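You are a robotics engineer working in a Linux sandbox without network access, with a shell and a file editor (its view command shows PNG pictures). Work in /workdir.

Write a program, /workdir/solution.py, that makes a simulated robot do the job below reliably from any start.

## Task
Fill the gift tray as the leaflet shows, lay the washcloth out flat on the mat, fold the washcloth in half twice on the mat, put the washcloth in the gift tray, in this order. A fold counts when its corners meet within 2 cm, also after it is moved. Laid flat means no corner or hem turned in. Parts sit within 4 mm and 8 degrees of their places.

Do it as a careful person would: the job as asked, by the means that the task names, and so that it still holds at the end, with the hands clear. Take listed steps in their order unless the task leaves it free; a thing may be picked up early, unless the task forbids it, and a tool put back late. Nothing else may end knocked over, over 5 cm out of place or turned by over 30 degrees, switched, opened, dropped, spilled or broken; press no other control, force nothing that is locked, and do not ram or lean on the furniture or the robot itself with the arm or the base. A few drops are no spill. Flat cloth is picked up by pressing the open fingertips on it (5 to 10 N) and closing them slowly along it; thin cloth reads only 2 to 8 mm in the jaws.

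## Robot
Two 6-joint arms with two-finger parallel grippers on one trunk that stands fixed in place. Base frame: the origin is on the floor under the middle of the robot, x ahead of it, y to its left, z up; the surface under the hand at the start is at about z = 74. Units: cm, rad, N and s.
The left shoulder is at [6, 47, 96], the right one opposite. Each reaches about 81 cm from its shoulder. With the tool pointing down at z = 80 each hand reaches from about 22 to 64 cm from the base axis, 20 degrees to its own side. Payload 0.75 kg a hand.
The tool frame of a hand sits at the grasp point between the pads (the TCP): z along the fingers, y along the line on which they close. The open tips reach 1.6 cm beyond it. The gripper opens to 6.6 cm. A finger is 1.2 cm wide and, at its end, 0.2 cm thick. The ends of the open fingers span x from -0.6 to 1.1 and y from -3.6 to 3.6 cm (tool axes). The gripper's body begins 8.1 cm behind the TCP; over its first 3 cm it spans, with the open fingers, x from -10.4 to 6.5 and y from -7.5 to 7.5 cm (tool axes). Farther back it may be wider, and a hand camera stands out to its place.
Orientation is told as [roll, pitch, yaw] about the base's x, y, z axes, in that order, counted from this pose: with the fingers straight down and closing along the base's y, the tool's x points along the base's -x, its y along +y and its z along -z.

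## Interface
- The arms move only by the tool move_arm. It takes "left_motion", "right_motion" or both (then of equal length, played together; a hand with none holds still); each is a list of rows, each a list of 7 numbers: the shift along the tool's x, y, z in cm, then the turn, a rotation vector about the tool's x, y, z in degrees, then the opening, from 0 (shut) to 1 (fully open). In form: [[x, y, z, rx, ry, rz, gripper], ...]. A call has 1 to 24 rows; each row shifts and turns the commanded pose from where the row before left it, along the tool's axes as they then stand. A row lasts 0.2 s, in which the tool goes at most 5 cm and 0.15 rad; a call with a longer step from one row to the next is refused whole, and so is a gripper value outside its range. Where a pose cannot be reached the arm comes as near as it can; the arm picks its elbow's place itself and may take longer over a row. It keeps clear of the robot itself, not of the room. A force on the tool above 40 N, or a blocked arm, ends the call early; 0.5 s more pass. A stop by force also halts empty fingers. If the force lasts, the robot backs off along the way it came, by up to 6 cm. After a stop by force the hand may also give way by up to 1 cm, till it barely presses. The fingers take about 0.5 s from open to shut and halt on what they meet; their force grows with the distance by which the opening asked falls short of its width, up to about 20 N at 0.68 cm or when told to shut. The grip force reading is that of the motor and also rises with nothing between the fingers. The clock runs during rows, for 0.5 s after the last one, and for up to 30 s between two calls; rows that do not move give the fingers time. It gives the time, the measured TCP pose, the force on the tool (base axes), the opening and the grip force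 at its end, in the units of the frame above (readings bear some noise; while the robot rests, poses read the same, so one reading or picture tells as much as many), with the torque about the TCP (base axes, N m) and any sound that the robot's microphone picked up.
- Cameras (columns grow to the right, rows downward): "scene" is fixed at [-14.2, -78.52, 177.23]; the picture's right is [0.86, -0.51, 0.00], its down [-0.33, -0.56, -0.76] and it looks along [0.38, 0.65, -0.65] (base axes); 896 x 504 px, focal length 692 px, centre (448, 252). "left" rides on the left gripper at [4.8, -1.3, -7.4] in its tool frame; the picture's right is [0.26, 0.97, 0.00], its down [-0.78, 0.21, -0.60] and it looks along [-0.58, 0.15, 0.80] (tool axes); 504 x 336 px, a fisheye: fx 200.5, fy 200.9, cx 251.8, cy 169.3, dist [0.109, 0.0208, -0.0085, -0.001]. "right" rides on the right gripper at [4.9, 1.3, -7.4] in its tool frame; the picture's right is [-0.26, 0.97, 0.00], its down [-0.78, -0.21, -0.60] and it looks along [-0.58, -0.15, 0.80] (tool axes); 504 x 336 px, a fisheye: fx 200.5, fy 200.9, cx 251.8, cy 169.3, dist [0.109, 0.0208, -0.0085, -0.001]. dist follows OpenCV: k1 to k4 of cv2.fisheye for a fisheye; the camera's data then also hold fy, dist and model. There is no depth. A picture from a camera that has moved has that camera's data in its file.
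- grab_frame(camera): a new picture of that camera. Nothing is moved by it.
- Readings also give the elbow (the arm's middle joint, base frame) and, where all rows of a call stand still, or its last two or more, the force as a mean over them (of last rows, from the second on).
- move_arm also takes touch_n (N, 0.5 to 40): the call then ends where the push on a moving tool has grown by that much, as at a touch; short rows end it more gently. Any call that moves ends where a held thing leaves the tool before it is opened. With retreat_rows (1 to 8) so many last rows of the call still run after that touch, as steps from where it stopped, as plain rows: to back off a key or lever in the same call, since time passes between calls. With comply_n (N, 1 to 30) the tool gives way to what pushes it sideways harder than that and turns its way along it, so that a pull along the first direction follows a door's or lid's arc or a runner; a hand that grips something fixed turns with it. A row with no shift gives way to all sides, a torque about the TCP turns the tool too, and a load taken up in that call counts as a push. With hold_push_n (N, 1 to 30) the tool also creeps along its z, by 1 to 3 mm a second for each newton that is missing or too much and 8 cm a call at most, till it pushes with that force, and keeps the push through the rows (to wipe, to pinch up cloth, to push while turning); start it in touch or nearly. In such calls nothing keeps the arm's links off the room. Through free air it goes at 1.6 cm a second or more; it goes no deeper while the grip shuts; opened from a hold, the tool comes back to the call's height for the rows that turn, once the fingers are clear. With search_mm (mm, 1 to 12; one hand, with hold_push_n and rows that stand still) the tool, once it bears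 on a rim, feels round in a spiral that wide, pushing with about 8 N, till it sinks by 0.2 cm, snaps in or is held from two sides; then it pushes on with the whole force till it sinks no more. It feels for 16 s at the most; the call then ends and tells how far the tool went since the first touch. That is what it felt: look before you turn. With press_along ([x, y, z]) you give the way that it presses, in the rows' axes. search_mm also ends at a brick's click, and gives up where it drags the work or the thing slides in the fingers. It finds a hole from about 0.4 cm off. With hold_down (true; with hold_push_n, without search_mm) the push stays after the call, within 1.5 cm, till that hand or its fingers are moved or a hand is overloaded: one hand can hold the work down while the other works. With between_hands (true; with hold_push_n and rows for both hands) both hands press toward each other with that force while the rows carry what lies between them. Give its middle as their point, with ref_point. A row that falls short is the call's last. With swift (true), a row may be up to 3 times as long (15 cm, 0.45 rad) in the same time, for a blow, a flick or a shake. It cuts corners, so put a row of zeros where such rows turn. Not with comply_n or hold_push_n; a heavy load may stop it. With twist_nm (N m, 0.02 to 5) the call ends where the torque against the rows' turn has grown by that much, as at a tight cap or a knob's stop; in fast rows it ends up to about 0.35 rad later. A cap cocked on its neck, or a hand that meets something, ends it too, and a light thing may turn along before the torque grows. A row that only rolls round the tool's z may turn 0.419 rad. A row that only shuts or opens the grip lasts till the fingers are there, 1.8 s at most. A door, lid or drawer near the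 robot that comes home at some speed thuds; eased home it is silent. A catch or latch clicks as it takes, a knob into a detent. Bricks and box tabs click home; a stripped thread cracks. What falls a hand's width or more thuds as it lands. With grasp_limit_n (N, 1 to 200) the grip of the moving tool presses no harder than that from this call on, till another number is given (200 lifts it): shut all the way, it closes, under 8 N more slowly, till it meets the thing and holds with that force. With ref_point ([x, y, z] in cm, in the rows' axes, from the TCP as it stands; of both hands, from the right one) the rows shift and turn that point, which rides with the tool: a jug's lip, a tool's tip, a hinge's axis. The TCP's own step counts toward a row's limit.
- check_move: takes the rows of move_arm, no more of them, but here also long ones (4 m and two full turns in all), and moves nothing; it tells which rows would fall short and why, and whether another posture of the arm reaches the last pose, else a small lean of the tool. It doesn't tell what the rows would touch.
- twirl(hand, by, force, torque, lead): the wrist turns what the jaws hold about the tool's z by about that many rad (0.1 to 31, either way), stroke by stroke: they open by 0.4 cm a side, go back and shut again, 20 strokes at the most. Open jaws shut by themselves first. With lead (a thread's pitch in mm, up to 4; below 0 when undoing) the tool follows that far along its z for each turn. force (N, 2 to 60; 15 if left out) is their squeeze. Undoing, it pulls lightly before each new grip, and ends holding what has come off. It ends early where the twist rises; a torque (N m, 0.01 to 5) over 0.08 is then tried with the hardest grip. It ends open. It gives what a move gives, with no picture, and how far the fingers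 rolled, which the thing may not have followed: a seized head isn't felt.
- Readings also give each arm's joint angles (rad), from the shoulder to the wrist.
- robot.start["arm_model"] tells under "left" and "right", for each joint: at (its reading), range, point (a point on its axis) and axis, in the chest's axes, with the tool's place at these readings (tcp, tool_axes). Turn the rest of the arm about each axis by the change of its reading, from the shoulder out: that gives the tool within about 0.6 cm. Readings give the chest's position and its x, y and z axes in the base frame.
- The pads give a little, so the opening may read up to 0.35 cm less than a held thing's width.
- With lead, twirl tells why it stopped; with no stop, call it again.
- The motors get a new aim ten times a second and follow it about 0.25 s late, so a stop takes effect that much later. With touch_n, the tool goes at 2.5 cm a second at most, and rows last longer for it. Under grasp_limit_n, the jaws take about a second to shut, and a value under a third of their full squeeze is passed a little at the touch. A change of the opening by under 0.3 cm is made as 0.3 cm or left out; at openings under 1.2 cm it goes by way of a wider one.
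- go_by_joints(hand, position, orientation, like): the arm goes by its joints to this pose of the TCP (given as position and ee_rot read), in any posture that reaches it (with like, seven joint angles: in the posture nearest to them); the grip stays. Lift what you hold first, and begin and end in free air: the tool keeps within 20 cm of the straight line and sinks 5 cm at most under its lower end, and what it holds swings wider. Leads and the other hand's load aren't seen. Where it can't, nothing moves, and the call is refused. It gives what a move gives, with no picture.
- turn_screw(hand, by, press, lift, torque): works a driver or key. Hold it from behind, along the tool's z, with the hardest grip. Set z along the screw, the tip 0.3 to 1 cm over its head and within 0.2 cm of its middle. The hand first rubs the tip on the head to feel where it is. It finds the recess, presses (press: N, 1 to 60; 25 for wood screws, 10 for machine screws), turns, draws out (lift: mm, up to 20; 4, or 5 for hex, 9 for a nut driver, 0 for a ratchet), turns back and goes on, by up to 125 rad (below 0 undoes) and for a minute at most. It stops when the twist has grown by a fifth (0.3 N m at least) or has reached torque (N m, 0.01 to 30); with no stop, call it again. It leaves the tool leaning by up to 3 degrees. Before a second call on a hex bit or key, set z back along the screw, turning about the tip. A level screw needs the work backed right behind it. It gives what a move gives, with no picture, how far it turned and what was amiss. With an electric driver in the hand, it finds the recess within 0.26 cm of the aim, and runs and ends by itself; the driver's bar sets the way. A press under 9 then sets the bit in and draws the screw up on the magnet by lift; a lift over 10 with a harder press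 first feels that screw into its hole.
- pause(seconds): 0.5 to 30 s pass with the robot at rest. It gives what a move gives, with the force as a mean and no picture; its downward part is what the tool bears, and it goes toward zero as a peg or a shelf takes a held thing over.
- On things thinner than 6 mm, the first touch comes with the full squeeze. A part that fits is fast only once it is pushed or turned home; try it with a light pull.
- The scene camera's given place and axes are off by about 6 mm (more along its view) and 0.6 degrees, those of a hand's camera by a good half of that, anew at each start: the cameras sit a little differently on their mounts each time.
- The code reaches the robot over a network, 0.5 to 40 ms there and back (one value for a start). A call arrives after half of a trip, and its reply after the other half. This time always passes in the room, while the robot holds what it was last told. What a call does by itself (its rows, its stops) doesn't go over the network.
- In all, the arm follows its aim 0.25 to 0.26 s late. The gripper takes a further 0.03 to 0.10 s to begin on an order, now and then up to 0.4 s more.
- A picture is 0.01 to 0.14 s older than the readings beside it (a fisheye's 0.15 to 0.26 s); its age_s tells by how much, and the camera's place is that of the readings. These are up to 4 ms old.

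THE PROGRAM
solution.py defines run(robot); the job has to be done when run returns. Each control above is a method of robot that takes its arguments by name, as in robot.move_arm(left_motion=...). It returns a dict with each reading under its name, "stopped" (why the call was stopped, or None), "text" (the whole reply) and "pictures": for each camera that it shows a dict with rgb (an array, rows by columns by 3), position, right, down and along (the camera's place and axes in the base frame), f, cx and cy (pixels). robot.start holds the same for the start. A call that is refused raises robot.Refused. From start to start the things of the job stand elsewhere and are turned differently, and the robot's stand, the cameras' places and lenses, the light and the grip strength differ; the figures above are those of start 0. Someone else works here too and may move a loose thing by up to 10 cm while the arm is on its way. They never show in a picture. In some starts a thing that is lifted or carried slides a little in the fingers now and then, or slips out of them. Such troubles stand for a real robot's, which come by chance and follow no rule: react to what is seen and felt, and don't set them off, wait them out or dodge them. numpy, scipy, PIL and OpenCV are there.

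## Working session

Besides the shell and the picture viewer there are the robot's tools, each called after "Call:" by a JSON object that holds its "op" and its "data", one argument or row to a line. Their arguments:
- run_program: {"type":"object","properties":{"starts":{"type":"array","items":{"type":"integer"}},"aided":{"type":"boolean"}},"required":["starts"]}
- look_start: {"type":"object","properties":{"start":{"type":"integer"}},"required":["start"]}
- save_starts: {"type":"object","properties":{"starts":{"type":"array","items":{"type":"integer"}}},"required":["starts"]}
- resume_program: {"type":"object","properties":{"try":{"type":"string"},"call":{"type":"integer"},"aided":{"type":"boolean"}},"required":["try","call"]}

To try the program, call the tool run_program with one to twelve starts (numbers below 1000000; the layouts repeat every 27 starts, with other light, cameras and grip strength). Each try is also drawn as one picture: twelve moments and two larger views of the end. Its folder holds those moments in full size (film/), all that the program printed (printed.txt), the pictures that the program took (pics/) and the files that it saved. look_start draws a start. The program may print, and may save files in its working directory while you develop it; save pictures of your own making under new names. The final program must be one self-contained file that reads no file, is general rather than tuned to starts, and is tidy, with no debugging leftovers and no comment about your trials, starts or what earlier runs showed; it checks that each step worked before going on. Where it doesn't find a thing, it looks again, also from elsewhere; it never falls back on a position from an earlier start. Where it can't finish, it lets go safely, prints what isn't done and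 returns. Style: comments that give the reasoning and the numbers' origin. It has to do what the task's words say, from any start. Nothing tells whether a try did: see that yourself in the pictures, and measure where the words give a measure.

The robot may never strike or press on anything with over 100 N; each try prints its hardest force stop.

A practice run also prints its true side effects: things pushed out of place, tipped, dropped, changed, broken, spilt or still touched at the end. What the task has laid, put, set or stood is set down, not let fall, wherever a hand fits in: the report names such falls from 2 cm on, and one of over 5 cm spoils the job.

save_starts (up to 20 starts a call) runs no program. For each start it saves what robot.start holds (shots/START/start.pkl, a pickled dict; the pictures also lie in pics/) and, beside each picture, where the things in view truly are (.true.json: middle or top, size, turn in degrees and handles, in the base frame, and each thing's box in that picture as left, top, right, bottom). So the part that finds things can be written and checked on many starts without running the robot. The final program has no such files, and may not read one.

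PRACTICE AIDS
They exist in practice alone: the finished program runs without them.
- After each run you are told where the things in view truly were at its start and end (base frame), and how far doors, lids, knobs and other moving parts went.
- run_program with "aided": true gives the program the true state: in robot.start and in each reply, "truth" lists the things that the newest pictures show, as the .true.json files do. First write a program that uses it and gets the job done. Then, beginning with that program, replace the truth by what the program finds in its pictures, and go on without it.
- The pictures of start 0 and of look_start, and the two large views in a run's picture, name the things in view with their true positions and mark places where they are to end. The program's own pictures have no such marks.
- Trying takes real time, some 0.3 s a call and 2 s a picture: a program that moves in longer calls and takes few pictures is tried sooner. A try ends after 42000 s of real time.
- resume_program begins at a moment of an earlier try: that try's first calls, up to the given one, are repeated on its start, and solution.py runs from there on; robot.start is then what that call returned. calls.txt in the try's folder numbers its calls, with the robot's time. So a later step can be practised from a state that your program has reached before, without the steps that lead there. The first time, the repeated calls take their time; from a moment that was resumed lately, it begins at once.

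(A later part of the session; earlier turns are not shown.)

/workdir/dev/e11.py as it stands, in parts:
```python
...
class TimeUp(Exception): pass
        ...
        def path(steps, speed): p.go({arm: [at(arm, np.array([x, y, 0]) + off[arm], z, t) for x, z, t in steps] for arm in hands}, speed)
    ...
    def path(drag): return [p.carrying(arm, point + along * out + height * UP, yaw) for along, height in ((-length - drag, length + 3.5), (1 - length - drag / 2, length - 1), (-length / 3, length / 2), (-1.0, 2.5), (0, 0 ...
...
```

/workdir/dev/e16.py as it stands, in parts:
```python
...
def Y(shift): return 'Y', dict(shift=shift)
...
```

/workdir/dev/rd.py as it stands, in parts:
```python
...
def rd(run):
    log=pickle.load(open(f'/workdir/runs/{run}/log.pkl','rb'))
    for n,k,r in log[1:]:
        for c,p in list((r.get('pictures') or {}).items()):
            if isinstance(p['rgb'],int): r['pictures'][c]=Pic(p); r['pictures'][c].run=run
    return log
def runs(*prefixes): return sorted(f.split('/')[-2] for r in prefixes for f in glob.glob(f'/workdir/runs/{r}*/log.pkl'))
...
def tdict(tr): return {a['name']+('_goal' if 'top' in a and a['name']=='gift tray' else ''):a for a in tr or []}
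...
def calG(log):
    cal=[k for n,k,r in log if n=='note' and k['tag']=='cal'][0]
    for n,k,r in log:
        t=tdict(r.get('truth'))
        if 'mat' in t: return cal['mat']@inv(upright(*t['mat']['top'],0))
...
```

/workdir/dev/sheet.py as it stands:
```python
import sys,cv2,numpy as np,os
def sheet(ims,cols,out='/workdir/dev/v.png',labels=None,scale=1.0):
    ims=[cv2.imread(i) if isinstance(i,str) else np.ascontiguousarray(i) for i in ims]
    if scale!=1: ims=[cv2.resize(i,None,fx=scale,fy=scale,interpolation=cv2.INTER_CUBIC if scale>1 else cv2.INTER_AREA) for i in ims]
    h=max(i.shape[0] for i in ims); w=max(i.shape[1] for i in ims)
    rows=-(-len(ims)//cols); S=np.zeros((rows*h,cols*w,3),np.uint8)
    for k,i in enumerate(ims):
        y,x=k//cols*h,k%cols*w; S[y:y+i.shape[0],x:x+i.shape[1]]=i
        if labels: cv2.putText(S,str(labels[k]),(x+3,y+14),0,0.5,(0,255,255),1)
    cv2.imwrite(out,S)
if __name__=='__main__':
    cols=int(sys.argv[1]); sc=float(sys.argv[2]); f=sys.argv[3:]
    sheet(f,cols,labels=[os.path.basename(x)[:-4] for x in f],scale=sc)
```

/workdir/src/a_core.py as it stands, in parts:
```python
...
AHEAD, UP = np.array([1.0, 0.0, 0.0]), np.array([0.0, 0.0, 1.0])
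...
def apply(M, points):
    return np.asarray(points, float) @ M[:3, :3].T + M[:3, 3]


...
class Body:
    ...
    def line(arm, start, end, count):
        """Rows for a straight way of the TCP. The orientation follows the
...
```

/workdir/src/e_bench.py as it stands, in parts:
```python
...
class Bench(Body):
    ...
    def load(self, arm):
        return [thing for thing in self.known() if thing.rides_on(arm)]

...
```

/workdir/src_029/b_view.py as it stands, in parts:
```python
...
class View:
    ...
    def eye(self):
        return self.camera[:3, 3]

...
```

```bash
cd /workdir; cat dev/e18.py | cut -c1-240; cat dev/build.sh
```

```text
# ---- whole pipeline with truth logging ----
LIMIT = 1280
ORDER = [4, 7, 9, 15, 17, 18, 20, 26, 12]
class TimeUp(Exception): pass
def cloth_truth():
    w = LOG.truth['washcloth']; return apply(G, w['own_corners']), w['lies_open']
def report(tag, **k):
    C, o = cloth_truth(); LOG.note('state', name=tag, C=C, open=o, B=apply(G, LOG.truth['washcloth']['corners']), centre=apply(G, LOG.truth['washcloth']['centre']), **k); return C
_see = Spreader.see_cloth
def see_cloth(self):
    if LOG.time > LIMIT + (70 if self.late else -60): raise TimeUp()
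    n = LOG.n; o = _see(self)
    if o is not None: LOG.note('outline', first=n, points=o.points, real=o.real, truth=cloth_truth())
    report('seen'); return o
Spreader.see_cloth = see_cloth
Folder.late = False; Folder.order = None; Folder.variant = 0
def stage(self, tag, arm=None, **k):
    arm = arm or self.folding_arm(); A = self.folding_arm(); both = (A, self.other(A))
    report(tag, tip=tips_of(arm.tool), w=arm.width, F=arm.force, lean=round(lean_of(arm.tool)), order=self.order, variant=self.variant, tools=[a.tool for a in both], ws=[a.width for a in both], Fs=[a.force for a in both], **k)
Folder.stage = stage
def hem_stage(self, tag, corners=None):
    A = self.folding_arm(); self.stage(tag, seen=corners and [corners[a].point for a in (A, self.other(A))])
Folder.hem_stage = hem_stage
_spread, _inspect, _judge, _take = Folder.spread, Folder.inspect, Folder.judge, Worker.take_packet
def spread(self):
    self.late = False; corners = _spread(self); C = report('FLAT'); self.late = True
    side = self.folding_arm().side; self.order = [int(np.argmax(C[:, :2] @ v)) for v in ((1, side), (1, -side), (-1, -side), (-1, side))]
    return corners
def inspect(self, corner, offsets):
    n = LOG.n; report('preinspect'); _inspect(self, corner, offsets)
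    report('inspect', first=n, stage=corner.stage, point=corner.point, axes=corner.axes, order=self.order, sights=self.layers.sights[corner.stage])
def judge(self, least):
    _judge(self, 0); report('judge', odds=self.layers.odds(), misfit=np.median(self.layers.misfit(self.layers.luck)), stages=list(self.layers.sights))
    if self.layers.odds() < 0.02 and IN_TRAY not in self.layers.sights and ON_MAT not in self.layers.sights: raise Lost('bad strip')
Folder.spread, Folder.inspect, Folder.judge = spread, inspect, judge
CLOSINGS = dict(Q=((6.6, 12), (4.4, 17), (2.3, 26)), P=((6.6, 8.5), (4.4, 13), (2.3, 25)))
GRIPS_X = dict(N=(2.0, 17), F=(4.0, 13), C=(7.0, 0), D=(None, 0))
def true_gap(): C = cloth_truth()[0][:, :2]; return cdist(C, C).max()
def true_frame(p):
    C = cloth_truth()[0]; centre = p.ground(apply(G, LOG.truth['washcloth']['centre'])); m = p.ground(C.mean(0))
    return C, m, centre, unit(level(m - centre))
def exp_carry(p, det, home, grip, closing, release, follow):
    arm = p.right; C, m, centre, diag = true_frame(p); way, out = spin(-45 * det) @ diag, spin(45 * det) @ diag
    X, turn = GRIPS_X[grip]; turn = turn * det
    d, k = (diag, 1.25) if grip == 'D' else (out, 1.0)
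    edge = ((C - m) @ d).max(); point = m + (edge - 2.9) * d if grip == 'D' else m - X * way + (edge - 2.55) * d
    def scaled(steps): return [(a * k, 1.5 + (h - 1.5) * k, t) for a, h, t in steps]
    back = wrap(home[1] - bearing(diag)); plans = []
    for yaw in bearing(d) + np.array([90, -90]):
        for change, end in ((back - turn, home[0] + spin(back - turn * 0) @ (point - centre) - 0.7 * d), (0, point)):
            e = spin(change) @ d; steps = scaled(PACKET_LAY); f = turn * follow
            lay = p.packet_path(end, e, yaw + change, steps[:2]) + p.packet_path(end, spin(f / 2) @ e, yaw + change + f / 2, steps[2:3]) + p.packet_path(end, spin(f) @ e, yaw + change + f, steps[3:])
            roll = p.roll_on(p.packet_path(point, d, yaw, [(0, -1, 12), (0, -1, 26)] + scaled(PACKET_LIFT)) + lay)
            if roll is not None: plans.append((roll + 3 * (change == 0), yaw, lay, end, spin(f) @ e, yaw + change + f))
    if not plans: say('cannot carry', grip); return
    _, yaw, lay, end, e, last = min(plans, key=lambda plan: plan[0])
    p.variant = grip + closing + str(release) + str(follow)
    p.travel(arm, p.packet_path(point, d, yaw, ((0, 8, 12),))[0], FULL_OPEN); p.stage('cbefore', arm, det=det, point=point, d=d)
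    p.go({arm: p.packet_path(point, d, yaw, ((0, 3.6, 12),))}, 15); p.go({arm: p.packet_path(point, d, yaw, ((0, 2.6, 12),))}, 5)
    for opening, tilt in CLOSINGS[closing]:
        M = p.bearing_down(arm, p.scooping(arm, point, -d, tilt, yaw), opening)
        any(p.move_both({arm: [M]}, 4, {arm: opening}, free=False) for _ in range(2)); p.stage('cstep', arm)
    p.grip(arm, 0); p.stage('cshut', arm)
    if arm.width < 0.95:
        p.release([arm], opening=FULL_OPEN); p.stage('cundone', arm); return
    p.go({arm: p.packet_path(point, d, yaw, scaled(PACKET_LIFT))}, 12); p.stage('chang', arm)
    p.go({arm: lay}, 10); p.stage('claid', arm)
    if release:
        for opening, tilt in ((2.3, 26), (4.4, 18), (6.6, 14)):
            M = raised(p.bearing_down(arm, p.scooping(arm, end, -e, tilt, last), opening), 0.5)
            any(p.move_both({arm: [M]}, 4, {arm: opening}, free=False) for _ in range(2))
        p.release([arm], 0.5 * e, FULL_OPEN)
    else: p.release([arm], 1.5 * e, 4.5)
    p.stage('cdone', arm, mat=True)
def exp_carries(p, count, limit):
    det = round(np.linalg.det(p.open_corners[0].axes)); C, m, centre, diag = true_frame(p); home = centre + 0.7 * AHEAD, bearing(diag)
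    p.make_way(p.left, pose(centre))
    for _ in range(count):
        if true_gap() > limit or LOG.time > LIMIT + 90: break
        k = p.count; p.count += 1
        exp_carry(p, det, home, 'NDFC'[(k + p.index) % 4], 'QP'[(k + p.index // 2 + k // 4) % 2], (k // 2 + p.index // 4) % 2, int(p.chance.integers(2)))
    p.variant = 'real'; p.cloth_at = true_frame(p)[2]
_check = Folder.check_packet
def check_packet(self, stage, way, out, least):
    if stage == ON_MAT and not self.tried:
        self.tried = True; exp_carries(self, 4, 2.5); self.layers.sights = {}
    return _check(self, stage, way, out, least)
Folder.check_packet = check_packet
def cloth_main(p, lay):
    p.index = ORDER.index(lay) if lay in ORDER else lay; p.count, p.tried = 0, False; p.chance = np.random.default_rng(lay)
    p.do_cloth(); LOG.grab_frame(camera='scene'); report('DONE'); print('done', round(LOG.time))
    p.check_gifts(); audit(p, 'checked')
    while LOG.time < LIMIT - 100:
        try:
            p.late = False
            if p.open_corners: say('UNFOLD'); p.unfold()
            p.fold_once(p.spread()); p.layers = Layers(p.chance)
            p.measure((FAR_END, NEAR_END), -p.folding_arm().side * heading(90), -AHEAD, CLOTH_SIDE)
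            p.fold_again(); exp_carries(p, 8, 3.0)
        except MISHAPS as e:
            say('LOST', repr(e)); p.put_down()
def main(robot):
    global G
    p = Worker(robot); p.mat, views = calibrate(p); lay = layout()
    LOG.note('cal', mat=p.mat, errors={a.name: a.errors for a in p.arms}, mounts={a.name: a.mounts for a in p.arms})
    G = p.mat @ inv(upright(*LOG.truth['mat']['top'], 0))
    p.take_stock(views); audit(p, 'stock')
    try: p.fill_tray(); audit(p, 'filled'); print('filled', round(LOG.time))
    except Trouble as e:
        say('RIGID FAILED', traceback.format_exc()); print('RIGID', e); p.stand_clear()
    try: cloth_main(p, lay)
    except TimeUp: pass
    except Trouble as e: say('CLOTH FAILED', traceback.format_exc()); print('CLOTH', e)
    p.stand_clear()
run = logged(main)
#!/bin/bash
cd /workdir; cat src/[a-y]_*.py dev/log.py dev/xc.py "$@" > solution.py; python3 -c "import ast;ast.parse(open('solution.py').read())" && python3 -m pyflakes solution.py 2>/dev/null | head
```

```bash
cd /workdir; cat > dev/t_g7.py <<'E'
"""Fold 2: what predicts the landing"""
import sys; sys.path.insert(0,'/workdir/dev')
from rd import *
def f(v): return '('+','.join(f'{x:5.2f}' for x in v)+')'
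R=[]
for run in runs(*sys.argv[1:]):
    log=rd(run); S={}
    for n,k,r in log:
        if n!='note' or k['tag']!='state': continue
        nm=k['name']; S[nm]=k
        if nm=='released' and 'before' in S and 'd' in S['before']:
            b=S['before']; o=b['order']; way,out=b['d'],-b['h']; A=np.c_[way,out,UP]
            near=lambda s:S[s]['C'][o][[0,3]].mean(0); far=lambda s:S[s]['C'][o][[1,2]].mean(0); tip=lambda s:S[s]['tip']
            C=b['C'][o]; a=(C[3]-C[0])@A; bb=(C[2]-C[1])@A
            if abs(a[1])>2.6: continue
            pr=(tip('pressed')-near('before'))@A; drawn=(far('lifted')-far('before'))@A; ln=(far('lifted')-tip('lifted'))@A; nl=(near('lifted')-tip('lifted'))@A
            land=(tip('down')-far('lifted'))@A; mid=(near('released')-far('released'))@A; dn=(near('down')-far('down'))@A; mv=(far('released')-far('lifted'))@A
            skew=((far('before')-near('before'))@A)
            T=S['down']['tools'][0] if 'tools' in S['down'] else np.eye(4)
            R.append(dict(run=run,a=a,b=bb,pr=pr,drawn=drawn,ln=ln,nl=nl,land=land,mid=mid,dn=dn,mv=mv,skew=skew,w=S['lifted']['w'],T=T,A=A,F=S['pressed']['F']))
            print(run[1:3]+run[-3:],'a',f(a[:2]),'len',f(skew[:2]),'pin',f(pr[:2]),f"F{S['pressed']['F'][2]:3.0f} w{S['lifted']['w']:.2f}",'drawn',f(drawn[:2]),'far-tip',f(ln[:2]),'near-tip',f(nl),'land',f(land),'down',f(dn),'mid',f(mid[:2]),'mv',f(mv[:2]))
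pickle.dump(R,open('/tmp/f2.pkl','wb'))
E
python3 dev/t_g7.py 027 028 029 | cut -c1-250
```

```text
27352 a ( 2.30, 1.13) len (27.74,-0.58) pin ( 1.21,-4.92) F 12 w0.54 drawn (-0.01, 0.10) far-tip (25.55, 4.38) near-tip (-1.36, 4.18, 1.56) land (-4.17,-4.85, 2.11) down (-5.62,-0.60, 3.65) mid (-0.76,-0.48) mv (-0.04,-0.05)
27352 a (-0.05, 1.00) len (28.69,-0.04) pin ( 1.17,-5.02) F  7 w0.86 drawn (-1.54, 0.67) far-tip (25.30, 5.52) near-tip (-2.12, 4.22, 0.73) land (-3.77,-4.78, 1.77) down (-5.83,-0.55, 2.75) mid (-0.70, 0.06) mv ( 0.09, 0.15)
27361 a ( 0.28, 1.70) len (29.20, 0.42) pin ( 1.14,-4.85) F  8 w1.02 drawn (-1.51, 0.98) far-tip (25.47, 6.28) near-tip (-2.35, 3.93,-0.07) land (-2.72,-4.48, 1.94) down (-4.45,-0.16, 3.15) mid (-1.46, 0.38) mv ( 0.10, 0.00)
27361 a ( 1.98, 1.34) len (28.51,-2.93) pin ( 1.07,-4.82) F 11 w0.71 drawn (-0.63, 1.84) far-tip (25.54, 3.86) near-tip (-1.42, 4.33, 1.44) land (-3.98,-4.30, 1.72) down (-3.77,-1.42, 3.05) mid (-0.59,-0.36) mv (-0.00, 0.15)
27361 a ( 0.01, 1.10) len (29.33,-0.49) pin ( 1.28,-4.71) F  8 w0.93 drawn (-1.44, 0.49) far-tip (25.26, 4.25) near-tip (-2.38, 3.68, 0.83) land (-3.22,-4.67, 2.09) down (-5.01,-0.71, 3.80) mid ( 0.59,-0.50) mv (-0.14, 0.44)
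27364 a ( 2.56, 0.59) len (27.65, 0.23) pin ( 1.23,-4.96) F 17 w0.78 drawn (-1.02, 0.18) far-tip (24.29, 5.40) near-tip (-2.11, 4.41,-0.41) land (-3.82,-4.87, 1.84) down (-5.70,-0.21, 2.10) mid ( 1.81,-0.12) mv ( 0.05, 0.00)
27364 a (-0.19, 0.90) len (29.30, 0.11) pin ( 1.20,-4.94) F  8 w0.86 drawn (-2.50, 0.67) far-tip (24.43, 5.65) near-tip (-1.17, 4.32, 2.43) land (-3.55,-4.80, 1.67) down (-3.36,-0.83, 4.95) mid (-0.40,-0.15) mv ( 0.00, 0.20)
27364 a ( 1.09, 0.92) len (29.36,-0.50) pin ( 1.19,-5.00) F 13 w0.63 drawn (-1.51, 0.53) far-tip (25.69, 4.87) near-tip (-0.91, 4.22, 1.80) land (-4.02,-4.61, 2.08) down (-4.30,-0.32, 3.55) mid (-0.06, 0.50) mv ( 0.00, 0.00)
27367 a ( 0.57, 1.81) len (29.56,-0.43) pin ( 1.13,-4.82) F 14 w0.69 drawn (-1.91, 0.62) far-tip (25.49, 5.22) near-tip (-0.55, 4.71, 1.04) land (-4.04,-4.43, 1.92) down (-3.45,-0.00, 3.15) mid (-1.61, 0.67) mv (-0.05,-0.00)
27367 a (-0.00, 0.81) len (28.79, 0.28) pin ( 1.14,-4.89) F 17 w0.76 drawn (-1.42, 0.47) far-tip (25.30, 5.51) near-tip (-2.37, 3.92, 0.54) land (-4.09,-4.45, 1.55) down (-6.16,-0.33, 2.60) mid (-0.52, 0.54) mv (-0.12, 0.19)
27367 a ( 2.32, 1.46) len (27.90, 0.06) pin ( 1.60,-5.42) F 10 w0.61 drawn (-0.65, 0.31) far-tip (24.94, 5.24) near-tip (-3.22, 5.34,-2.04) land (-3.96,-4.81, 2.61) down (-9.06, 2.44, 1.45) mid (-8.76, 2.49) mv ( 0.05, 0.05)
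27367 a ( 1.19, 2.50) len (29.50, 0.47) pin ( 1.26,-5.06) F 12 w0.59 drawn (-1.65, 0.64) far-tip (25.81, 5.92) near-tip (-2.38, 4.11,-0.05) land (-4.07,-4.75, 1.76) down (-4.20,-0.17, 2.05) mid (-0.95, 0.65) mv (-0.00, 0.05)
27370 a (-0.03, 1.00) len (29.11,-0.19) pin ( 1.17,-4.78) F 17 w0.82 drawn (-1.52, 0.76) far-tip (25.37, 5.27) near-tip (-2.54, 3.55, 0.23) land (-3.69,-4.61, 2.10) down (-5.83,-0.65, 3.30) mid (-0.41, 0.24) mv ( 0.10,-0.05)
27370 a ( 0.63,-0.67) len (29.12, 0.25) pin ( 0.81,-5.06) F 14 w0.46 drawn (-1.68, 0.57) far-tip (25.92, 5.84) near-tip (-1.76, 3.70, 1.29) land (-4.34,-4.44, 1.74) down (-4.11,-0.94, 3.70) mid (-2.37, 0.44) mv (-0.00, 0.05)
27373 a (-0.01, 0.20) len (29.10, 0.40) pin ( 1.10,-4.87) F 13 w1.02 drawn (-1.61, 0.40) far-tip (25.44, 5.75) near-tip (-2.26, 3.89, 1.30) land (-3.06,-4.86, 1.89) down (-5.07,-1.06, 3.85) mid ( 0.41,-0.24) mv ( 0.10, 0.05)
27373 a ( 3.59, 0.95) len (27.00,-0.09) pin ( 1.47,-4.84) F 14 w0.46 drawn ( 0.00, 0.00) far-tip (24.44, 4.63) near-tip (-3.36, 4.21,-1.38) land (-3.98,-4.90, 1.79) down (-14.32, 1.21, 1.70) mid (-11.12, 1.20) mv (-0.00, 0.10)
27376 a (-0.09, 1.40) len (28.85, 0.20) pin ( 1.03,-5.01) F 13 w0.77 drawn (-1.48, 0.45) far-tip (25.37, 5.72) near-tip (-2.38, 3.99,-0.50) land (-4.08,-4.64, 1.56) down (-5.72,-0.64, 3.40) mid (-1.95, 0.72) mv (-0.00, 0.05)
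27376 a (-0.05, 0.90) len (29.38,-0.47) pin ( 0.93,-4.88) F 18 w0.46 drawn (-1.74, 0.60) far-tip (25.85, 5.28) near-tip (-1.75, 3.66, 1.59) land (-4.31,-4.99, 1.53) down (-5.81,-1.65, 3.95) mid (-1.40,-0.89) mv (-0.20, 0.04)
28382 a ( 1.58, 2.39) len (28.15, 2.32) pin ( 1.17,-6.34) F 12 w0.45 drawn (-0.28,-0.38) far-tip (25.83, 8.03) near-tip (-3.01, 6.46,-2.28) land (-3.51,-5.99, 1.70) down (-3.80, 0.83, 3.80) mid (-1.79, 1.49) mv (-0.05, 0.05)
28382 a ( 0.99, 0.61) len (29.16,-0.34) pin ( 1.16,-7.19) F 12 w0.67 drawn (-1.95, 0.07) far-tip (25.01, 7.14) near-tip (-2.82, 5.75,-0.45) land (-3.51,-6.96, 1.55) down (-3.94,-0.96, 2.75) mid ( 0.46,-0.44) mv ( 0.05, 0.05)
28382 a ( 1.19, 1.21) len (29.10,-0.19) pin ( 1.25,-5.76) F  7 w0.70 drawn (-1.60, 0.19) far-tip (25.59, 5.84) near-tip (-2.50, 5.09, 0.21) land (-3.50,-5.89, 1.33) down (-3.39,-0.72, 2.85) mid ( 0.30,-0.60) mv ( 0.10, 0.10)
28385 a ( 0.81, 1.90) len (29.05, 0.33) pin ( 1.03,-7.34) F 15 w0.56 drawn (-1.80, 0.11) far-tip (25.44, 7.60) near-tip (-3.27, 6.02,-0.55) land (-3.70,-7.41, 1.72) down (-3.85,-1.08, 2.95) mid (-0.40,-0.25) mv ( 0.00, 0.05)
28385 a ( 0.70, 0.07) len (28.90,-0.15) pin ( 0.89,-6.20) F  4 w0.80 drawn (-1.37, 0.17) far-tip (25.97, 5.87) near-tip (-2.40, 5.21, 0.27) land (-3.87,-6.01, 1.38) down (-4.90,-0.78, 4.20) mid (-0.57, 0.15) mv ( 0.10, 0.01)
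28390 a ( 0.10, 0.20) len (29.20,-0.18) pin ( 1.20,-7.19) F 16 w0.65 drawn (-1.45, 0.02) far-tip (25.52, 7.12) near-tip (-1.59, 6.62, 1.83) land (-3.51,-7.09, 1.65) down (-2.86,-0.76, 3.80) mid (-0.06,-0.55) mv ( 0.20, 0.10)
28390 a ( 1.07, 0.75) len (29.00,-0.55) pin ( 1.25,-5.99) F 15 w0.62 drawn (-1.73, 0.68) far-tip (25.15, 6.25) near-tip (-1.93, 5.33, 1.55) land (-3.56,-5.99, 1.69) down (-4.08,-0.63, 3.15) mid (-0.29,-0.26) mv ( 0.25, 0.01)
28390 a ( 0.71, 0.62) len (29.21,-0.45) pin ( 1.28,-7.20) F 14 w0.57 drawn (-1.55, 0.22) far-tip (25.52, 6.87) near-tip (-2.78, 6.34, 0.02) land (-3.38,-7.34, 1.51) down (-3.72,-1.13, 2.80) mid ( 0.35,-0.60) mv (-0.01, 0.05)
28396 a ( 0.95, 1.24) len (29.17, 0.20) pin ( 1.06,-6.07) F 10 w0.65 drawn (-2.11, 0.11) far-tip (24.96, 6.40) near-tip (-2.67, 5.16, 0.56) land (-3.49,-6.15, 1.92) down (-3.56,-0.90, 3.00) mid ( 0.02,-0.50) mv ( 0.10, 0.05)
28396 a ( 0.50, 0.70) len (29.20, 0.00) pin ( 1.13,-7.19) F 10 w0.54 drawn (-1.75, 0.11) far-tip (25.32, 7.31) near-tip (-2.54, 6.65, 0.83) land (-3.43,-7.48, 1.83) down (-3.30,-0.83, 3.25) mid ( 0.35,-0.40) mv ( 0.05,-0.00)
28398 a ( 0.59, 0.32) len (29.12,-0.11) pin ( 1.14,-7.12) F 14 w0.66 drawn (-2.10, 0.02) far-tip (24.77, 7.24) near-tip (-2.91, 6.15, 0.27) land (-3.42,-7.00, 1.65) down (-4.37,-0.81, 2.75) mid (-0.54,-0.17) mv ( 0.20, 0.11)
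28398 a ( 0.88, 1.02) len (29.10,-0.00) pin ( 1.23,-5.88) F 13 w0.66 drawn (-2.10, 0.21) far-tip (24.79, 6.30) near-tip (-2.44, 4.99, 0.82) land (-3.28,-5.98, 2.16) down (-3.79,-0.66, 3.15) mid (-0.05,-0.15) mv ( 0.10, 0.00)
28404 a ( 0.67, 0.63) len (29.15,-0.38) pin ( 1.10,-5.90) F 19 w0.68 drawn (-1.62, 0.37) far-tip (25.49, 6.09) near-tip (-2.19, 5.04, 0.86) land (-3.43,-5.93, 1.64) down (-3.66,-0.98, 3.05) mid ( 0.06,-0.30) mv ( 0.10, 0.00)
29409 a ( 0.80, 1.30) len (29.15, 0.54) pin ( 1.09,-7.05) F 13 w0.52 drawn (-1.20,-0.20) far-tip (25.90, 7.49) near-tip (-2.40, 6.50,-0.20) land (-3.61,-7.19, 1.75) down (-2.70,-0.51, 2.95) mid (-2.05, 0.39) mv (-0.00, 0.10)
29409 a ( 1.62, 0.65) len (29.02, 0.08) pin ( 0.71,-7.52) F 13 w0.55 drawn (-1.60,-0.10) far-tip (25.70, 7.43) near-tip (-2.63, 6.83,-0.78) land (-3.43,-7.30, 1.69) down (-3.23,-0.80, 2.85) mid (-1.19, 0.24) mv (-0.10, 0.00)
29412 a ( 0.65, 0.94) len (29.35,-0.05) pin ( 0.91,-7.94) F  9 w0.90 drawn (-1.39,-0.28) far-tip (26.24, 7.13) near-tip (-2.51, 6.35,-0.91) land (-3.58,-7.22, 1.47) down (-4.49,-0.36, 4.05) mid (-0.84, 0.65) mv ( 0.00, 0.00)
29414 a ( 1.13, 1.78) len (29.01, 0.29) pin ( 1.26,-6.90) F 14 w0.80 drawn (-1.75, 0.03) far-tip (25.10, 7.07) near-tip (-3.18, 5.76,-0.76) land (-3.45,-7.49, 1.69) down (-3.07,-1.19, 2.30) mid ( 0.04,-0.65) mv ( 0.05, 0.05)
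29414 a ( 1.00, 1.28) len (28.90,-0.15) pin ( 1.25,-6.94) F 10 w0.65 drawn (-1.76, 0.11) far-tip (25.14, 6.90) near-tip (-2.62, 5.98, 0.59) land (-3.60,-7.65, 1.58) down (-3.54,-1.53, 3.00) mid ( 0.41,-1.37) mv (-0.00, 0.05)
29417 a ( 0.48, 0.52) len (29.58,-0.32) pin ( 1.28,-7.51) F 12 w0.66 drawn (-1.86, 0.14) far-tip (25.49, 7.37) near-tip (-2.85, 6.53, 0.26) land (-3.88,-7.24, 1.56) down (-4.08,-0.54, 3.55) mid (-0.76, 0.33) mv ( 0.00, 0.00)
29420 a ( 0.37, 0.52) len (29.19, 0.19) pin ( 1.24,-7.70) F 10 w0.59 drawn (-1.65,-0.05) far-tip (25.46, 7.71) near-tip (-2.55, 6.99, 0.53) land (-3.52,-7.28, 1.75) down (-3.99,-0.23, 2.80) mid (-0.67, 0.31) mv ( 0.50,-0.02)
29420 a ( 0.70, 0.50) len (29.25,-0.09) pin ( 1.38,-7.29) F 17 w0.70 drawn (-1.60,-0.05) far-tip (25.40, 7.01) near-tip (-2.75, 6.30, 0.36) land (-3.18,-7.46, 2.07) down (-3.75,-1.35, 3.00) mid ( 0.65,-0.60) mv ( 0.10, 0.05)
29422 a ( 0.29, 1.13) len (28.88, 0.06) pin ( 1.20,-6.77) F 14 w0.57 drawn (-1.32, 0.12) far-tip (25.43, 7.19) near-tip (-2.85, 6.09, 0.66) land (-3.53,-7.52, 1.79) down (-3.70,-1.22, 3.40) mid ( 0.30,-0.98) mv ( 0.36,-0.07)
29422 a ( 0.34, 0.83) len (29.48,-0.13) pin ( 1.39,-6.63) F 14 w0.57 drawn (-1.71, 0.08) far-tip (25.42, 6.63) near-tip (-2.53, 5.67, 0.77) land (-3.38,-6.99, 1.51) down (-2.57,-1.23, 2.95) mid ( 1.28,-1.07) mv (-0.00, 0.05)
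29431 a ( 0.58, 0.52) len (29.27,-0.09) pin ( 1.31,-7.27) F 14 w0.55 drawn (-1.45, 0.10) far-tip (25.43, 7.62) near-tip (-2.41, 6.66, 1.10) land (-3.47,-7.42, 1.88) down (-3.67,-0.98, 2.95) mid ( 0.06,-0.40) mv ( 0.15, 0.06)
29431 a ( 0.45, 0.64) len (28.68, 0.03) pin ( 1.51,-7.29) F 14 w0.62 drawn (-1.26, 0.11) far-tip (24.90, 7.37) near-tip (-2.81, 6.51, 1.02) land (-3.29,-7.86, 1.77) down (-3.55,-1.42, 3.30) mid ( 0.32,-0.88) mv ( 0.20, 0.01)
```

```bash
cd /workdir; cat > dev/t_g8.py <<'E'
import pickle,numpy as np
np.set_printoptions(precision=2,suppress=True,linewidth=220)
R=[r for r in pickle.load(open('/tmp/f2.pkl','rb')) if r['mid'][0]>-5 and r['a'][0]<2 and r['a'][1]<2]
F=dict(dpin=lambda r:r['land'][1]-r['pr'][1], dfar=lambda r:r['land'][1]+r['ln'][1], free=lambda r:r['ln'][0]-25.4, len=lambda r:r['skew'][0]-29.15, pinx=lambda r:r['pr'][0]-1.2, drawn=lambda r:r['drawn'][0]+1.6,
 w=lambda r:r['w']-.65, ax=lambda r:r['a'][0]-.6, ay=lambda r:r['a'][1]-.7, by=lambda r:r['b'][1]+.5, inset=lambda r:-r['pr'][1]-7.2, h=lambda r:r['land'][2]-1.7, skew=lambda r:r['skew'][1], landx=lambda r:r['land'][0]+3.5,left=lambda r:np.linalg.det(r['A'])*r['A'][0,1]*0+(r['A'][1,0]<0))
def reg(R,y,names):
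    X=np.array([[1]+[F[n](r) for n in names] for r in R]); Y=np.array([y(r) for r in R]); c=np.linalg.lstsq(X,Y,rcond=None)[0]; e=Y-X@c
    H=np.diag(X@np.linalg.pinv(X)); s=np.sqrt((e**2).sum()/(len(Y)-X.shape[1])); se=s*np.sqrt(np.diag(np.linalg.pinv(X.T@X)))
    print(f'n{len(Y)} sd{Y.std():.2f} res{s:.2f} loo{np.sqrt(((e/(1-H))**2).mean()):.2f}',' '.join(f'{n}:{a:.2f}({b:.2f})' for n,a,b in zip(['1']+names,c,se))); return e
yx=lambda r:r['mid'][0]-r['mv'][0]*0-r['land'][0]; yy=lambda r:r['mid'][1]
for name,S in (('028/9',[r for r in R if r['run'][:3]!='027']),('all',R)):
    print(name)
    for names in (['dpin'],['dpin','free'],['dpin','free','len'],['dpin','free','len','inset'],['dpin','free','len','pinx','ax'],['dpin','free','len','left','w','h'],['dpin','pinx','drawn','ax'],['dpin','free','ax','ay','by','skew'],['dpin','free','ax']): e=reg(S,yx,names)
    print(e)
    for names in (['dpin'],['dfar'],['dpin','dfar'],['dpin','inset','ay','by'],['dpin','free','left']): e=reg(S,yy,names)
E
python3 dev/t_g8.py
```

```text
028/9
n24 sd0.61 res0.56 loo0.57 1:3.31(0.12) dpin:-0.85(0.33)
n24 sd0.61 res0.56 loo0.61 1:3.32(0.12) dpin:-0.70(0.37) free:-0.33(0.36)
n24 sd0.61 res0.54 loo0.62 1:3.32(0.11) dpin:-0.97(0.39) free:-0.38(0.34) len:1.12(0.67)
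n24 sd0.61 res0.55 loo0.62 1:3.27(0.12) dpin:-0.93(0.39) free:-0.33(0.35) len:1.19(0.68) inset:-0.16(0.19)
n24 sd0.61 res0.55 loo0.63 1:3.37(0.13) dpin:-0.71(0.47) free:-0.24(0.40) len:0.73(0.76) pinx:0.83(1.03) ax:-0.15(0.41)
n24 sd0.61 res0.49 loo0.69 1:3.36(0.12) dpin:-1.05(0.38) free:-0.62(0.35) len:1.17(0.63) left:-0.39(0.30) w:0.95(1.30) h:-1.23(0.62)
n24 sd0.61 res0.52 loo0.58 1:3.36(0.12) dpin:-0.63(0.37) pinx:1.05(0.84) drawn:-0.73(0.45) ax:-0.35(0.39)
n24 sd0.61 res0.40 loo0.49 1:3.22(0.10) dpin:-0.87(0.31) free:-0.15(0.26) ax:-0.61(0.29) ay:0.54(0.28) by:-0.46(0.20) skew:-1.48(0.41)
n24 sd0.61 res0.56 loo0.62 1:3.38(0.13) dpin:-0.67(0.36) free:-0.37(0.35) ax:-0.45(0.34)
[ 0.78  0.67 -0.02  0.31 -0.03  0.    0.36  0.07  0.13 -0.65 -0.31  0.16 -1.64 -0.42  0.18 -0.16  0.24 -0.09 -0.33  0.38 -0.19  0.93  0.06 -0.41]
n24 sd0.49 res0.28 loo0.29 1:-0.24(0.06) dpin:1.17(0.17)
n24 sd0.49 res0.38 loo0.39 1:-0.30(0.08) dfar:1.03(0.25)
n24 sd0.49 res0.27 loo0.29 1:-0.24(0.06) dpin:0.96(0.21) dfar:0.37(0.23)
n24 sd0.49 res0.28 loo0.31 1:-0.24(0.06) dpin:1.34(0.20) inset:-0.02(0.11) ay:0.11(0.15) by:0.21(0.15)
n24 sd0.49 res0.28 loo0.34 1:-0.26(0.07) dpin:1.06(0.18) free:0.24(0.18) left:0.07(0.16)
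all
n37 sd0.70 res0.63 loo0.64 1:3.27(0.10) dpin:-0.98(0.30)
n37 sd0.70 res0.63 loo0.66 1:3.27(0.10) dpin:-0.88(0.32) free:-0.29(0.31)
n37 sd0.70 res0.64 loo0.68 1:3.27(0.11) dpin:-0.89(0.32) free:-0.30(0.32) len:0.21(0.46)
n37 sd0.70 res0.65 loo0.69 1:3.29(0.15) dpin:-0.87(0.35) free:-0.31(0.33) len:0.20(0.47) inset:0.02(0.11)
n37 sd0.70 res0.60 loo0.64 1:3.35(0.11) dpin:-0.54(0.34) free:-0.01(0.34) len:0.08(0.45) pinx:1.87(0.83) ax:0.20(0.21)
n37 sd0.70 res0.66 loo0.80 1:3.30(0.13) dpin:-0.88(0.36) free:-0.37(0.36) len:0.30(0.49) left:-0.11(0.30) w:0.14(0.86) h:-0.44(0.57)
n37 sd0.70 res0.59 loo0.63 1:3.35(0.10) dpin:-0.53(0.33) pinx:1.90(0.73) drawn:-0.09(0.32) ax:0.21(0.21)
n37 sd0.70 res0.57 loo0.74 1:3.28(0.11) dpin:-1.11(0.30) free:-0.28(0.29) ax:-0.16(0.22) ay:-0.30(0.19) by:-0.10(0.12) skew:-0.47(0.23)
n37 sd0.70 res0.64 loo0.67 1:3.27(0.11) dpin:-0.86(0.32) free:-0.31(0.32) ax:0.11(0.22)
[ 0.05 -1.63  0.45  0.6  -0.2   1.07 -0.47  0.72  0.24 -0.61  0.29 -0.76 -0.24  0.74  0.42 -0.04  0.37  0.37 -0.14  0.37 -0.    0.24 -0.47 -0.35  0.22 -1.69 -0.86  0.35 -0.45  0.    0.13 -0.01  0.4  -0.05  1.11  0.15
 -0.3 ]
n37 sd0.53 res0.31 loo0.32 1:-0.23(0.05) dpin:1.25(0.15)
n37 sd0.53 res0.40 loo0.41 1:-0.32(0.07) dfar:0.64(0.12)
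n37 sd0.53 res0.29 loo0.30 1:-0.28(0.05) dpin:0.98(0.17) dfar:0.28(0.10)
n37 sd0.53 res0.24 loo0.26 1:-0.24(0.05) dpin:1.32(0.12) inset:0.05(0.04) ay:0.16(0.08) by:0.20(0.04)
n37 sd0.53 res0.32 loo0.34 1:-0.25(0.06) dpin:1.21(0.16) free:0.09(0.16) left:0.09(0.14)
```

```bash
cd /workdir; cat > dev/t_g9.py <<'E'
"""Fold 1: the lower hem call by call"""
import sys; sys.path.insert(0,'/workdir/dev')
from rd import *
def f(v): return '('+','.join(f'{x:4.1f}' for x in v)+')'
for run in runs(*sys.argv[1:]):
    log=rd(run); G=calG(log); on=False; tr={}
    for n,k,r in log:
        if n=='note' and k['tag']=='state':
            if k['name']=='hem': o=k['order']; line=f"{run[-3:]} t{k['time']:.0f} x0 {k['C'][o][:,0].round(0)} "; armed=True
            if k['name']=='lifted' and armed: on=True; armed=False; line+=f"w{k['ws']} "
            if k['name']=='hreleased': on=False; print(line)
        if n=='move_arm' and on and r.get('truth'):
            w=tdict(r['truth']).get('washcloth')
            if w:
                C=apply(G,w['own_corners'])[o]; line+=f"\n    t{r['time']:.1f} {len(k['left_motion'])} hand {f(np.array(r['right_position'])[[0,2]]-(0,75.8))} low {f(C[0,[0,2]]-(0,74.2))}{f(C[1,[0,2]]-(0,74.2))} top {f(C[3,[0,2]]-(0,74.2))}{f(C[2,[0,2]]-(0,74.2))}" if len(line.split('\n'))<(5 if '-a' not in sys.argv else 99) else ''
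E
python3 dev/t_g9.py 029 | cut -c1-150
```

```text
409 t623 x0 [62. 62. 33. 33.] w[0.26, 0.22] 
    t633.4 11 hand (32.2,30.7) low (31.8, 3.1)(28.0, 2.4) top (32.6,31.5)(32.2,31.7)
    t636.8 14 hand (52.4, 9.9) low (33.5, 0.3)(32.6, 0.3) top (53.3,12.5)(52.8,10.8)
    t639.2 9 hand (41.6, 9.7) low (33.5, 0.3)(32.6, 0.3) top (40.4,10.5)(41.9,10.8)
    t642.3 6 hand (36.3, 6.1) low (33.5, 0.3)(32.6, 0.3) top (35.8, 7.1)(36.4, 7.2)
409 t967 x0 [61. 61. 32. 32.] w[0.26, 0.22] 
    t977.3 11 hand (32.6,30.8) low (31.4, 3.4)(27.8, 2.7) top (32.3,30.3)(32.6,31.0)
    t980.7 14 hand (52.6,10.0) low (34.5, 0.3)(33.0, 0.3) top (53.1,11.0)(53.2,10.3)
    t983.1 9 hand (41.4, 8.5) low (34.5, 0.3)(33.0, 0.3) top (39.7, 9.1)(41.6, 9.0)
    t985.9 5 hand (36.3, 5.2) low (34.5, 0.3)(33.0, 0.3) top (36.7, 5.5)(36.5, 5.7)
412 t938 x0 [57. 58. 28. 28.] w[0.25, 0.25] 
    t948.8 11 hand (27.1,30.4) low (28.1, 2.4)(25.7, 1.5) top (26.9,31.6)(26.8,30.9)
    t952.2 14 hand (47.8,10.6) low (27.4, 0.3)(28.4, 0.7) top (47.7,11.9)(47.1,11.3)
    t954.6 9 hand (34.9, 9.1) low (27.4, 0.3)(28.4, 0.7) top (34.7,10.3)(36.1,10.3)
    t957.7 6 hand (30.0, 5.7) low (27.4, 0.3)(28.4, 0.7) top (29.6, 6.9)(31.9, 6.7)
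414 t452 x0 [57. 56. 27. 28.] w[0.27, 0.27] 
    t462.2 11 hand (27.5,30.1) low (27.3, 3.7)(23.4, 4.7) top (26.8,31.3)(26.3,31.2)
    t465.6 14 hand (48.5,10.8) low (32.8, 0.6)(30.7, 0.3) top (47.7,12.1)(47.6,10.7)
    t467.9 9 hand (35.7, 9.2) low (32.8, 0.6)(30.8, 0.3) top (34.8,10.4)(36.0, 8.5)
    t470.8 5 hand (35.2, 5.6) low (32.8, 0.6)(30.8, 0.3) top (34.3, 6.8)(34.4, 5.5)
414 t1012 x0 [56. 58. 28. 27.] 
    t1014.4 5 hand (28.0, 3.2) low (56.4, 1.5)(58.1, 0.6) top (27.2, 0.4)(28.5, 0.5)
    t1015.4 2 hand (28.0, 2.2) low (56.4, 1.5)(58.1, 0.6) top (27.2, 0.4)(28.5, 0.5)
    t1016.9 5 hand (27.9, 0.3) low (56.4, 1.5)(58.1, 0.6) top (27.2, 0.3)(28.6, 0.6)
    t1018.1 2 hand (28.0, 0.3) low (53.4, 1.5)(56.8, 0.7) top (27.2, 0.3)(28.0, 1.5)w[0.27, 0.27] 
414 t1225 x0 [57. 57. 28. 27.] w[0.27, 0.27] 
    t1234.8 11 hand (27.5,30.2) low (23.8, 1.8)(24.5, 4.3) top (26.5,31.0)(26.6,32.5)
    t1238.2 14 hand (48.3,10.6) low (26.8, 0.5)(28.4, 0.3) top (47.1,11.5)(47.6,12.0)
    t1240.6 9 hand (35.5, 9.4) low (26.8, 0.5)(28.4, 0.3) top (34.3,10.2)(36.4,10.0)
    t1243.6 6 hand (29.8, 5.8) low (26.8, 0.5)(28.4, 0.3) top (28.3, 6.5)(32.1, 6.6)
417 t584 x0 [64. 63. 33. 35.] w[0.24, 0.24] 
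    t594.2 11 hand (31.1,29.9) low (30.4, 1.4)(31.3, 1.7) top (31.8,30.6)(31.8,31.1)
    t597.6 14 hand (52.8,10.8) low (31.6, 0.3)(33.0, 0.3) top (52.9,11.7)(52.6,11.9)
    t600.0 9 hand (39.9, 9.2) low (31.6, 0.3)(33.0, 0.3) top (40.0,10.1)(41.3,10.1)
    t603.0 6 hand (33.9, 5.6) low (31.6, 0.3)(33.0, 0.3) top (33.9, 6.6)(36.8, 6.8)
420 t488 x0 [59. 57. 28. 29.] w[0.26, 0.26] 
    t497.8 11 hand (26.4,30.2) low (22.8, 1.6)(27.0, 2.9) top (26.9,30.9)(27.1,31.6)
    t501.1 14 hand (47.7,11.0) low (26.9, 0.5)(28.1, 0.3) top (47.9,11.8)(48.1,11.7)
    t503.5 9 hand (34.8, 9.1) low (26.9, 0.5)(28.1, 0.3) top (34.9, 9.9)(36.6, 9.8)
    t506.4 6 hand (29.2, 5.7) low (26.9, 0.5)(28.1, 0.3) top (29.2, 6.6)(31.9, 6.5)
420 t978 x0 [58. 58. 29. 29.] w[0.26, 0.26] 
    t987.9 11 hand (26.4,30.2) low (23.8, 1.7)(26.9, 3.0) top (27.0,31.1)(26.9,31.9)
    t991.2 14 hand (47.7,11.1) low (28.4, 0.3)(28.2, 0.3) top (47.9,12.2)(47.9,11.9)
    t993.8 10 hand (34.7, 9.2) low (28.4, 0.3)(28.2, 0.3) top (34.9,10.4)(36.4,10.1)
    t996.5 5 hand (30.7, 5.9) low (28.4, 0.3)(28.2, 0.3) top (30.8, 7.1)(31.9, 6.6)
422 t574 x0 [58. 58. 29. 28.] w[0.23, 0.27] 
    t583.8 11 hand (27.0,30.2) low (26.3, 1.7)(23.9, 4.3) top (27.0,31.0)(26.7,30.8)
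    t587.2 14 hand (48.1,10.8) low (28.5, 0.6)(30.5, 0.3) top (47.9,11.6)(48.0,11.0)
    t589.6 9 hand (35.1, 9.0) low (28.5, 0.6)(30.5, 0.3) top (34.6, 9.9)(35.9, 8.6)
    t592.3 5 hand (31.2, 5.4) low (28.5, 0.6)(30.5, 0.3) top (30.5, 6.2)(33.5, 5.3)
422 t1036 x0 [56. 57. 28. 27.] w[0.23, 0.25] 
    t1045.7 11 hand (27.4,30.2) low (23.5, 1.7)(24.9, 3.0) top (27.1,31.1)(26.9,32.3)
    t1049.2 14 hand (48.0,10.4) low (27.0, 0.3)(28.0, 0.3) top (47.6,11.5)(48.0,12.2)
    t1051.6 9 hand (35.0, 9.1) low (27.0, 0.3)(28.0, 0.3) top (34.3,10.1)(36.8,10.0)
    t1054.3 5 hand (29.6, 5.7) low (27.0, 0.3)(28.0, 0.3) top (28.7, 6.7)(31.9, 6.6)
423 t1056 x0 [58. 57. 28. 29.] w[0.27, 0.27] 
    t1066.2 11 hand (27.2,29.9) low (29.0, 1.9)(24.9, 4.3) top (26.9,31.4)(26.5,31.5)
    t1069.5 14 hand (48.0,10.7) low (31.3, 0.3)(31.0, 0.5) top (47.8,12.1)(48.0,11.9)
    t1071.9 9 hand (35.2, 8.9) low (31.3, 0.3)(31.0, 0.5) top (34.8,10.3)(36.4, 9.7)
    t1074.6 5 hand (30.9, 5.3) low (31.3, 0.4)(31.0, 0.5) top (30.5, 6.8)(33.1, 6.2)
425 t976 x0 [57. 58. 29. 28.] w[0.28, 0.71] 
    t985.5 11 hand (27.0,30.1) low (23.2, 2.9)(30.2, 2.3) top (27.1,30.9)(25.9,30.4)
    t988.8 14 hand (47.6,10.5) low (30.5, 0.3)(29.8, 0.3) top (47.8,11.4)(47.0,10.5)
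    t991.1 9 hand (35.0, 9.0) low (30.5, 0.3)(29.8, 0.3) top (35.0, 9.9)(35.4, 8.5)
    t993.8 5 hand (30.6, 5.7) low (30.5, 0.3)(29.8, 0.3) top (30.6, 6.6)(30.2, 5.0)
431 t483 x0 [57. 59. 30. 28.] w[0.26, 0.26] 
    t492.4 11 hand (26.4,30.2) low (27.1, 3.6)(25.6, 2.9) top (26.6,30.0)(27.1,32.6)
    t495.8 14 hand (47.6,11.2) low (31.5, 0.3)(28.7, 0.3) top (47.5,11.0)(47.8,12.3)
    t498.4 10 hand (34.6, 9.0) low (31.5, 0.3)(28.7, 0.3) top (34.1, 8.8)(36.7,10.3)
    t501.3 5 hand (33.2, 5.5) low (31.5, 0.3)(28.7, 0.3) top (32.9, 5.4)(32.7, 7.3)
431 t862 x0 [58. 59. 30. 28.] w[0.24, 0.24] 
    t871.7 11 hand (26.4,30.1) low (25.7, 1.2)(26.6, 2.8) top (27.2,31.0)(27.0,31.6)
    t875.0 14 hand (47.7,11.0) low (28.5, 0.7)(28.7, 0.3) top (48.2,12.0)(48.0,11.5)
    t877.4 9 hand (34.7, 9.1) low (28.5, 0.7)(28.7, 0.3) top (35.0,10.1)(36.5, 9.1)
    t880.1 5 hand (30.6, 5.7) low (28.5, 0.7)(28.7, 0.3) top (30.8, 6.7)(32.4, 5.7)
431 t1127 x0 [59. 58. 29. 30.] w[0.24, 0.26] 
    t1136.6 11 hand (26.6,30.0) low (26.1, 1.2)(25.0, 4.6) top (27.3,30.6)(26.5,30.7)
    t1140.0 14 hand (47.6,11.1) low (29.0, 0.5)(30.7, 0.3) top (48.0,11.9)(48.0,10.9)
    t1142.3 9 hand (34.7, 9.2) low (28.9, 0.5)(30.7, 0.3) top (35.0,10.0)(35.9, 8.5)
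    t1145.1 5 hand (31.2, 5.7) low (28.9, 0.5)(30.7, 0.3) top (31.3, 6.5)(33.6, 5.0)
```

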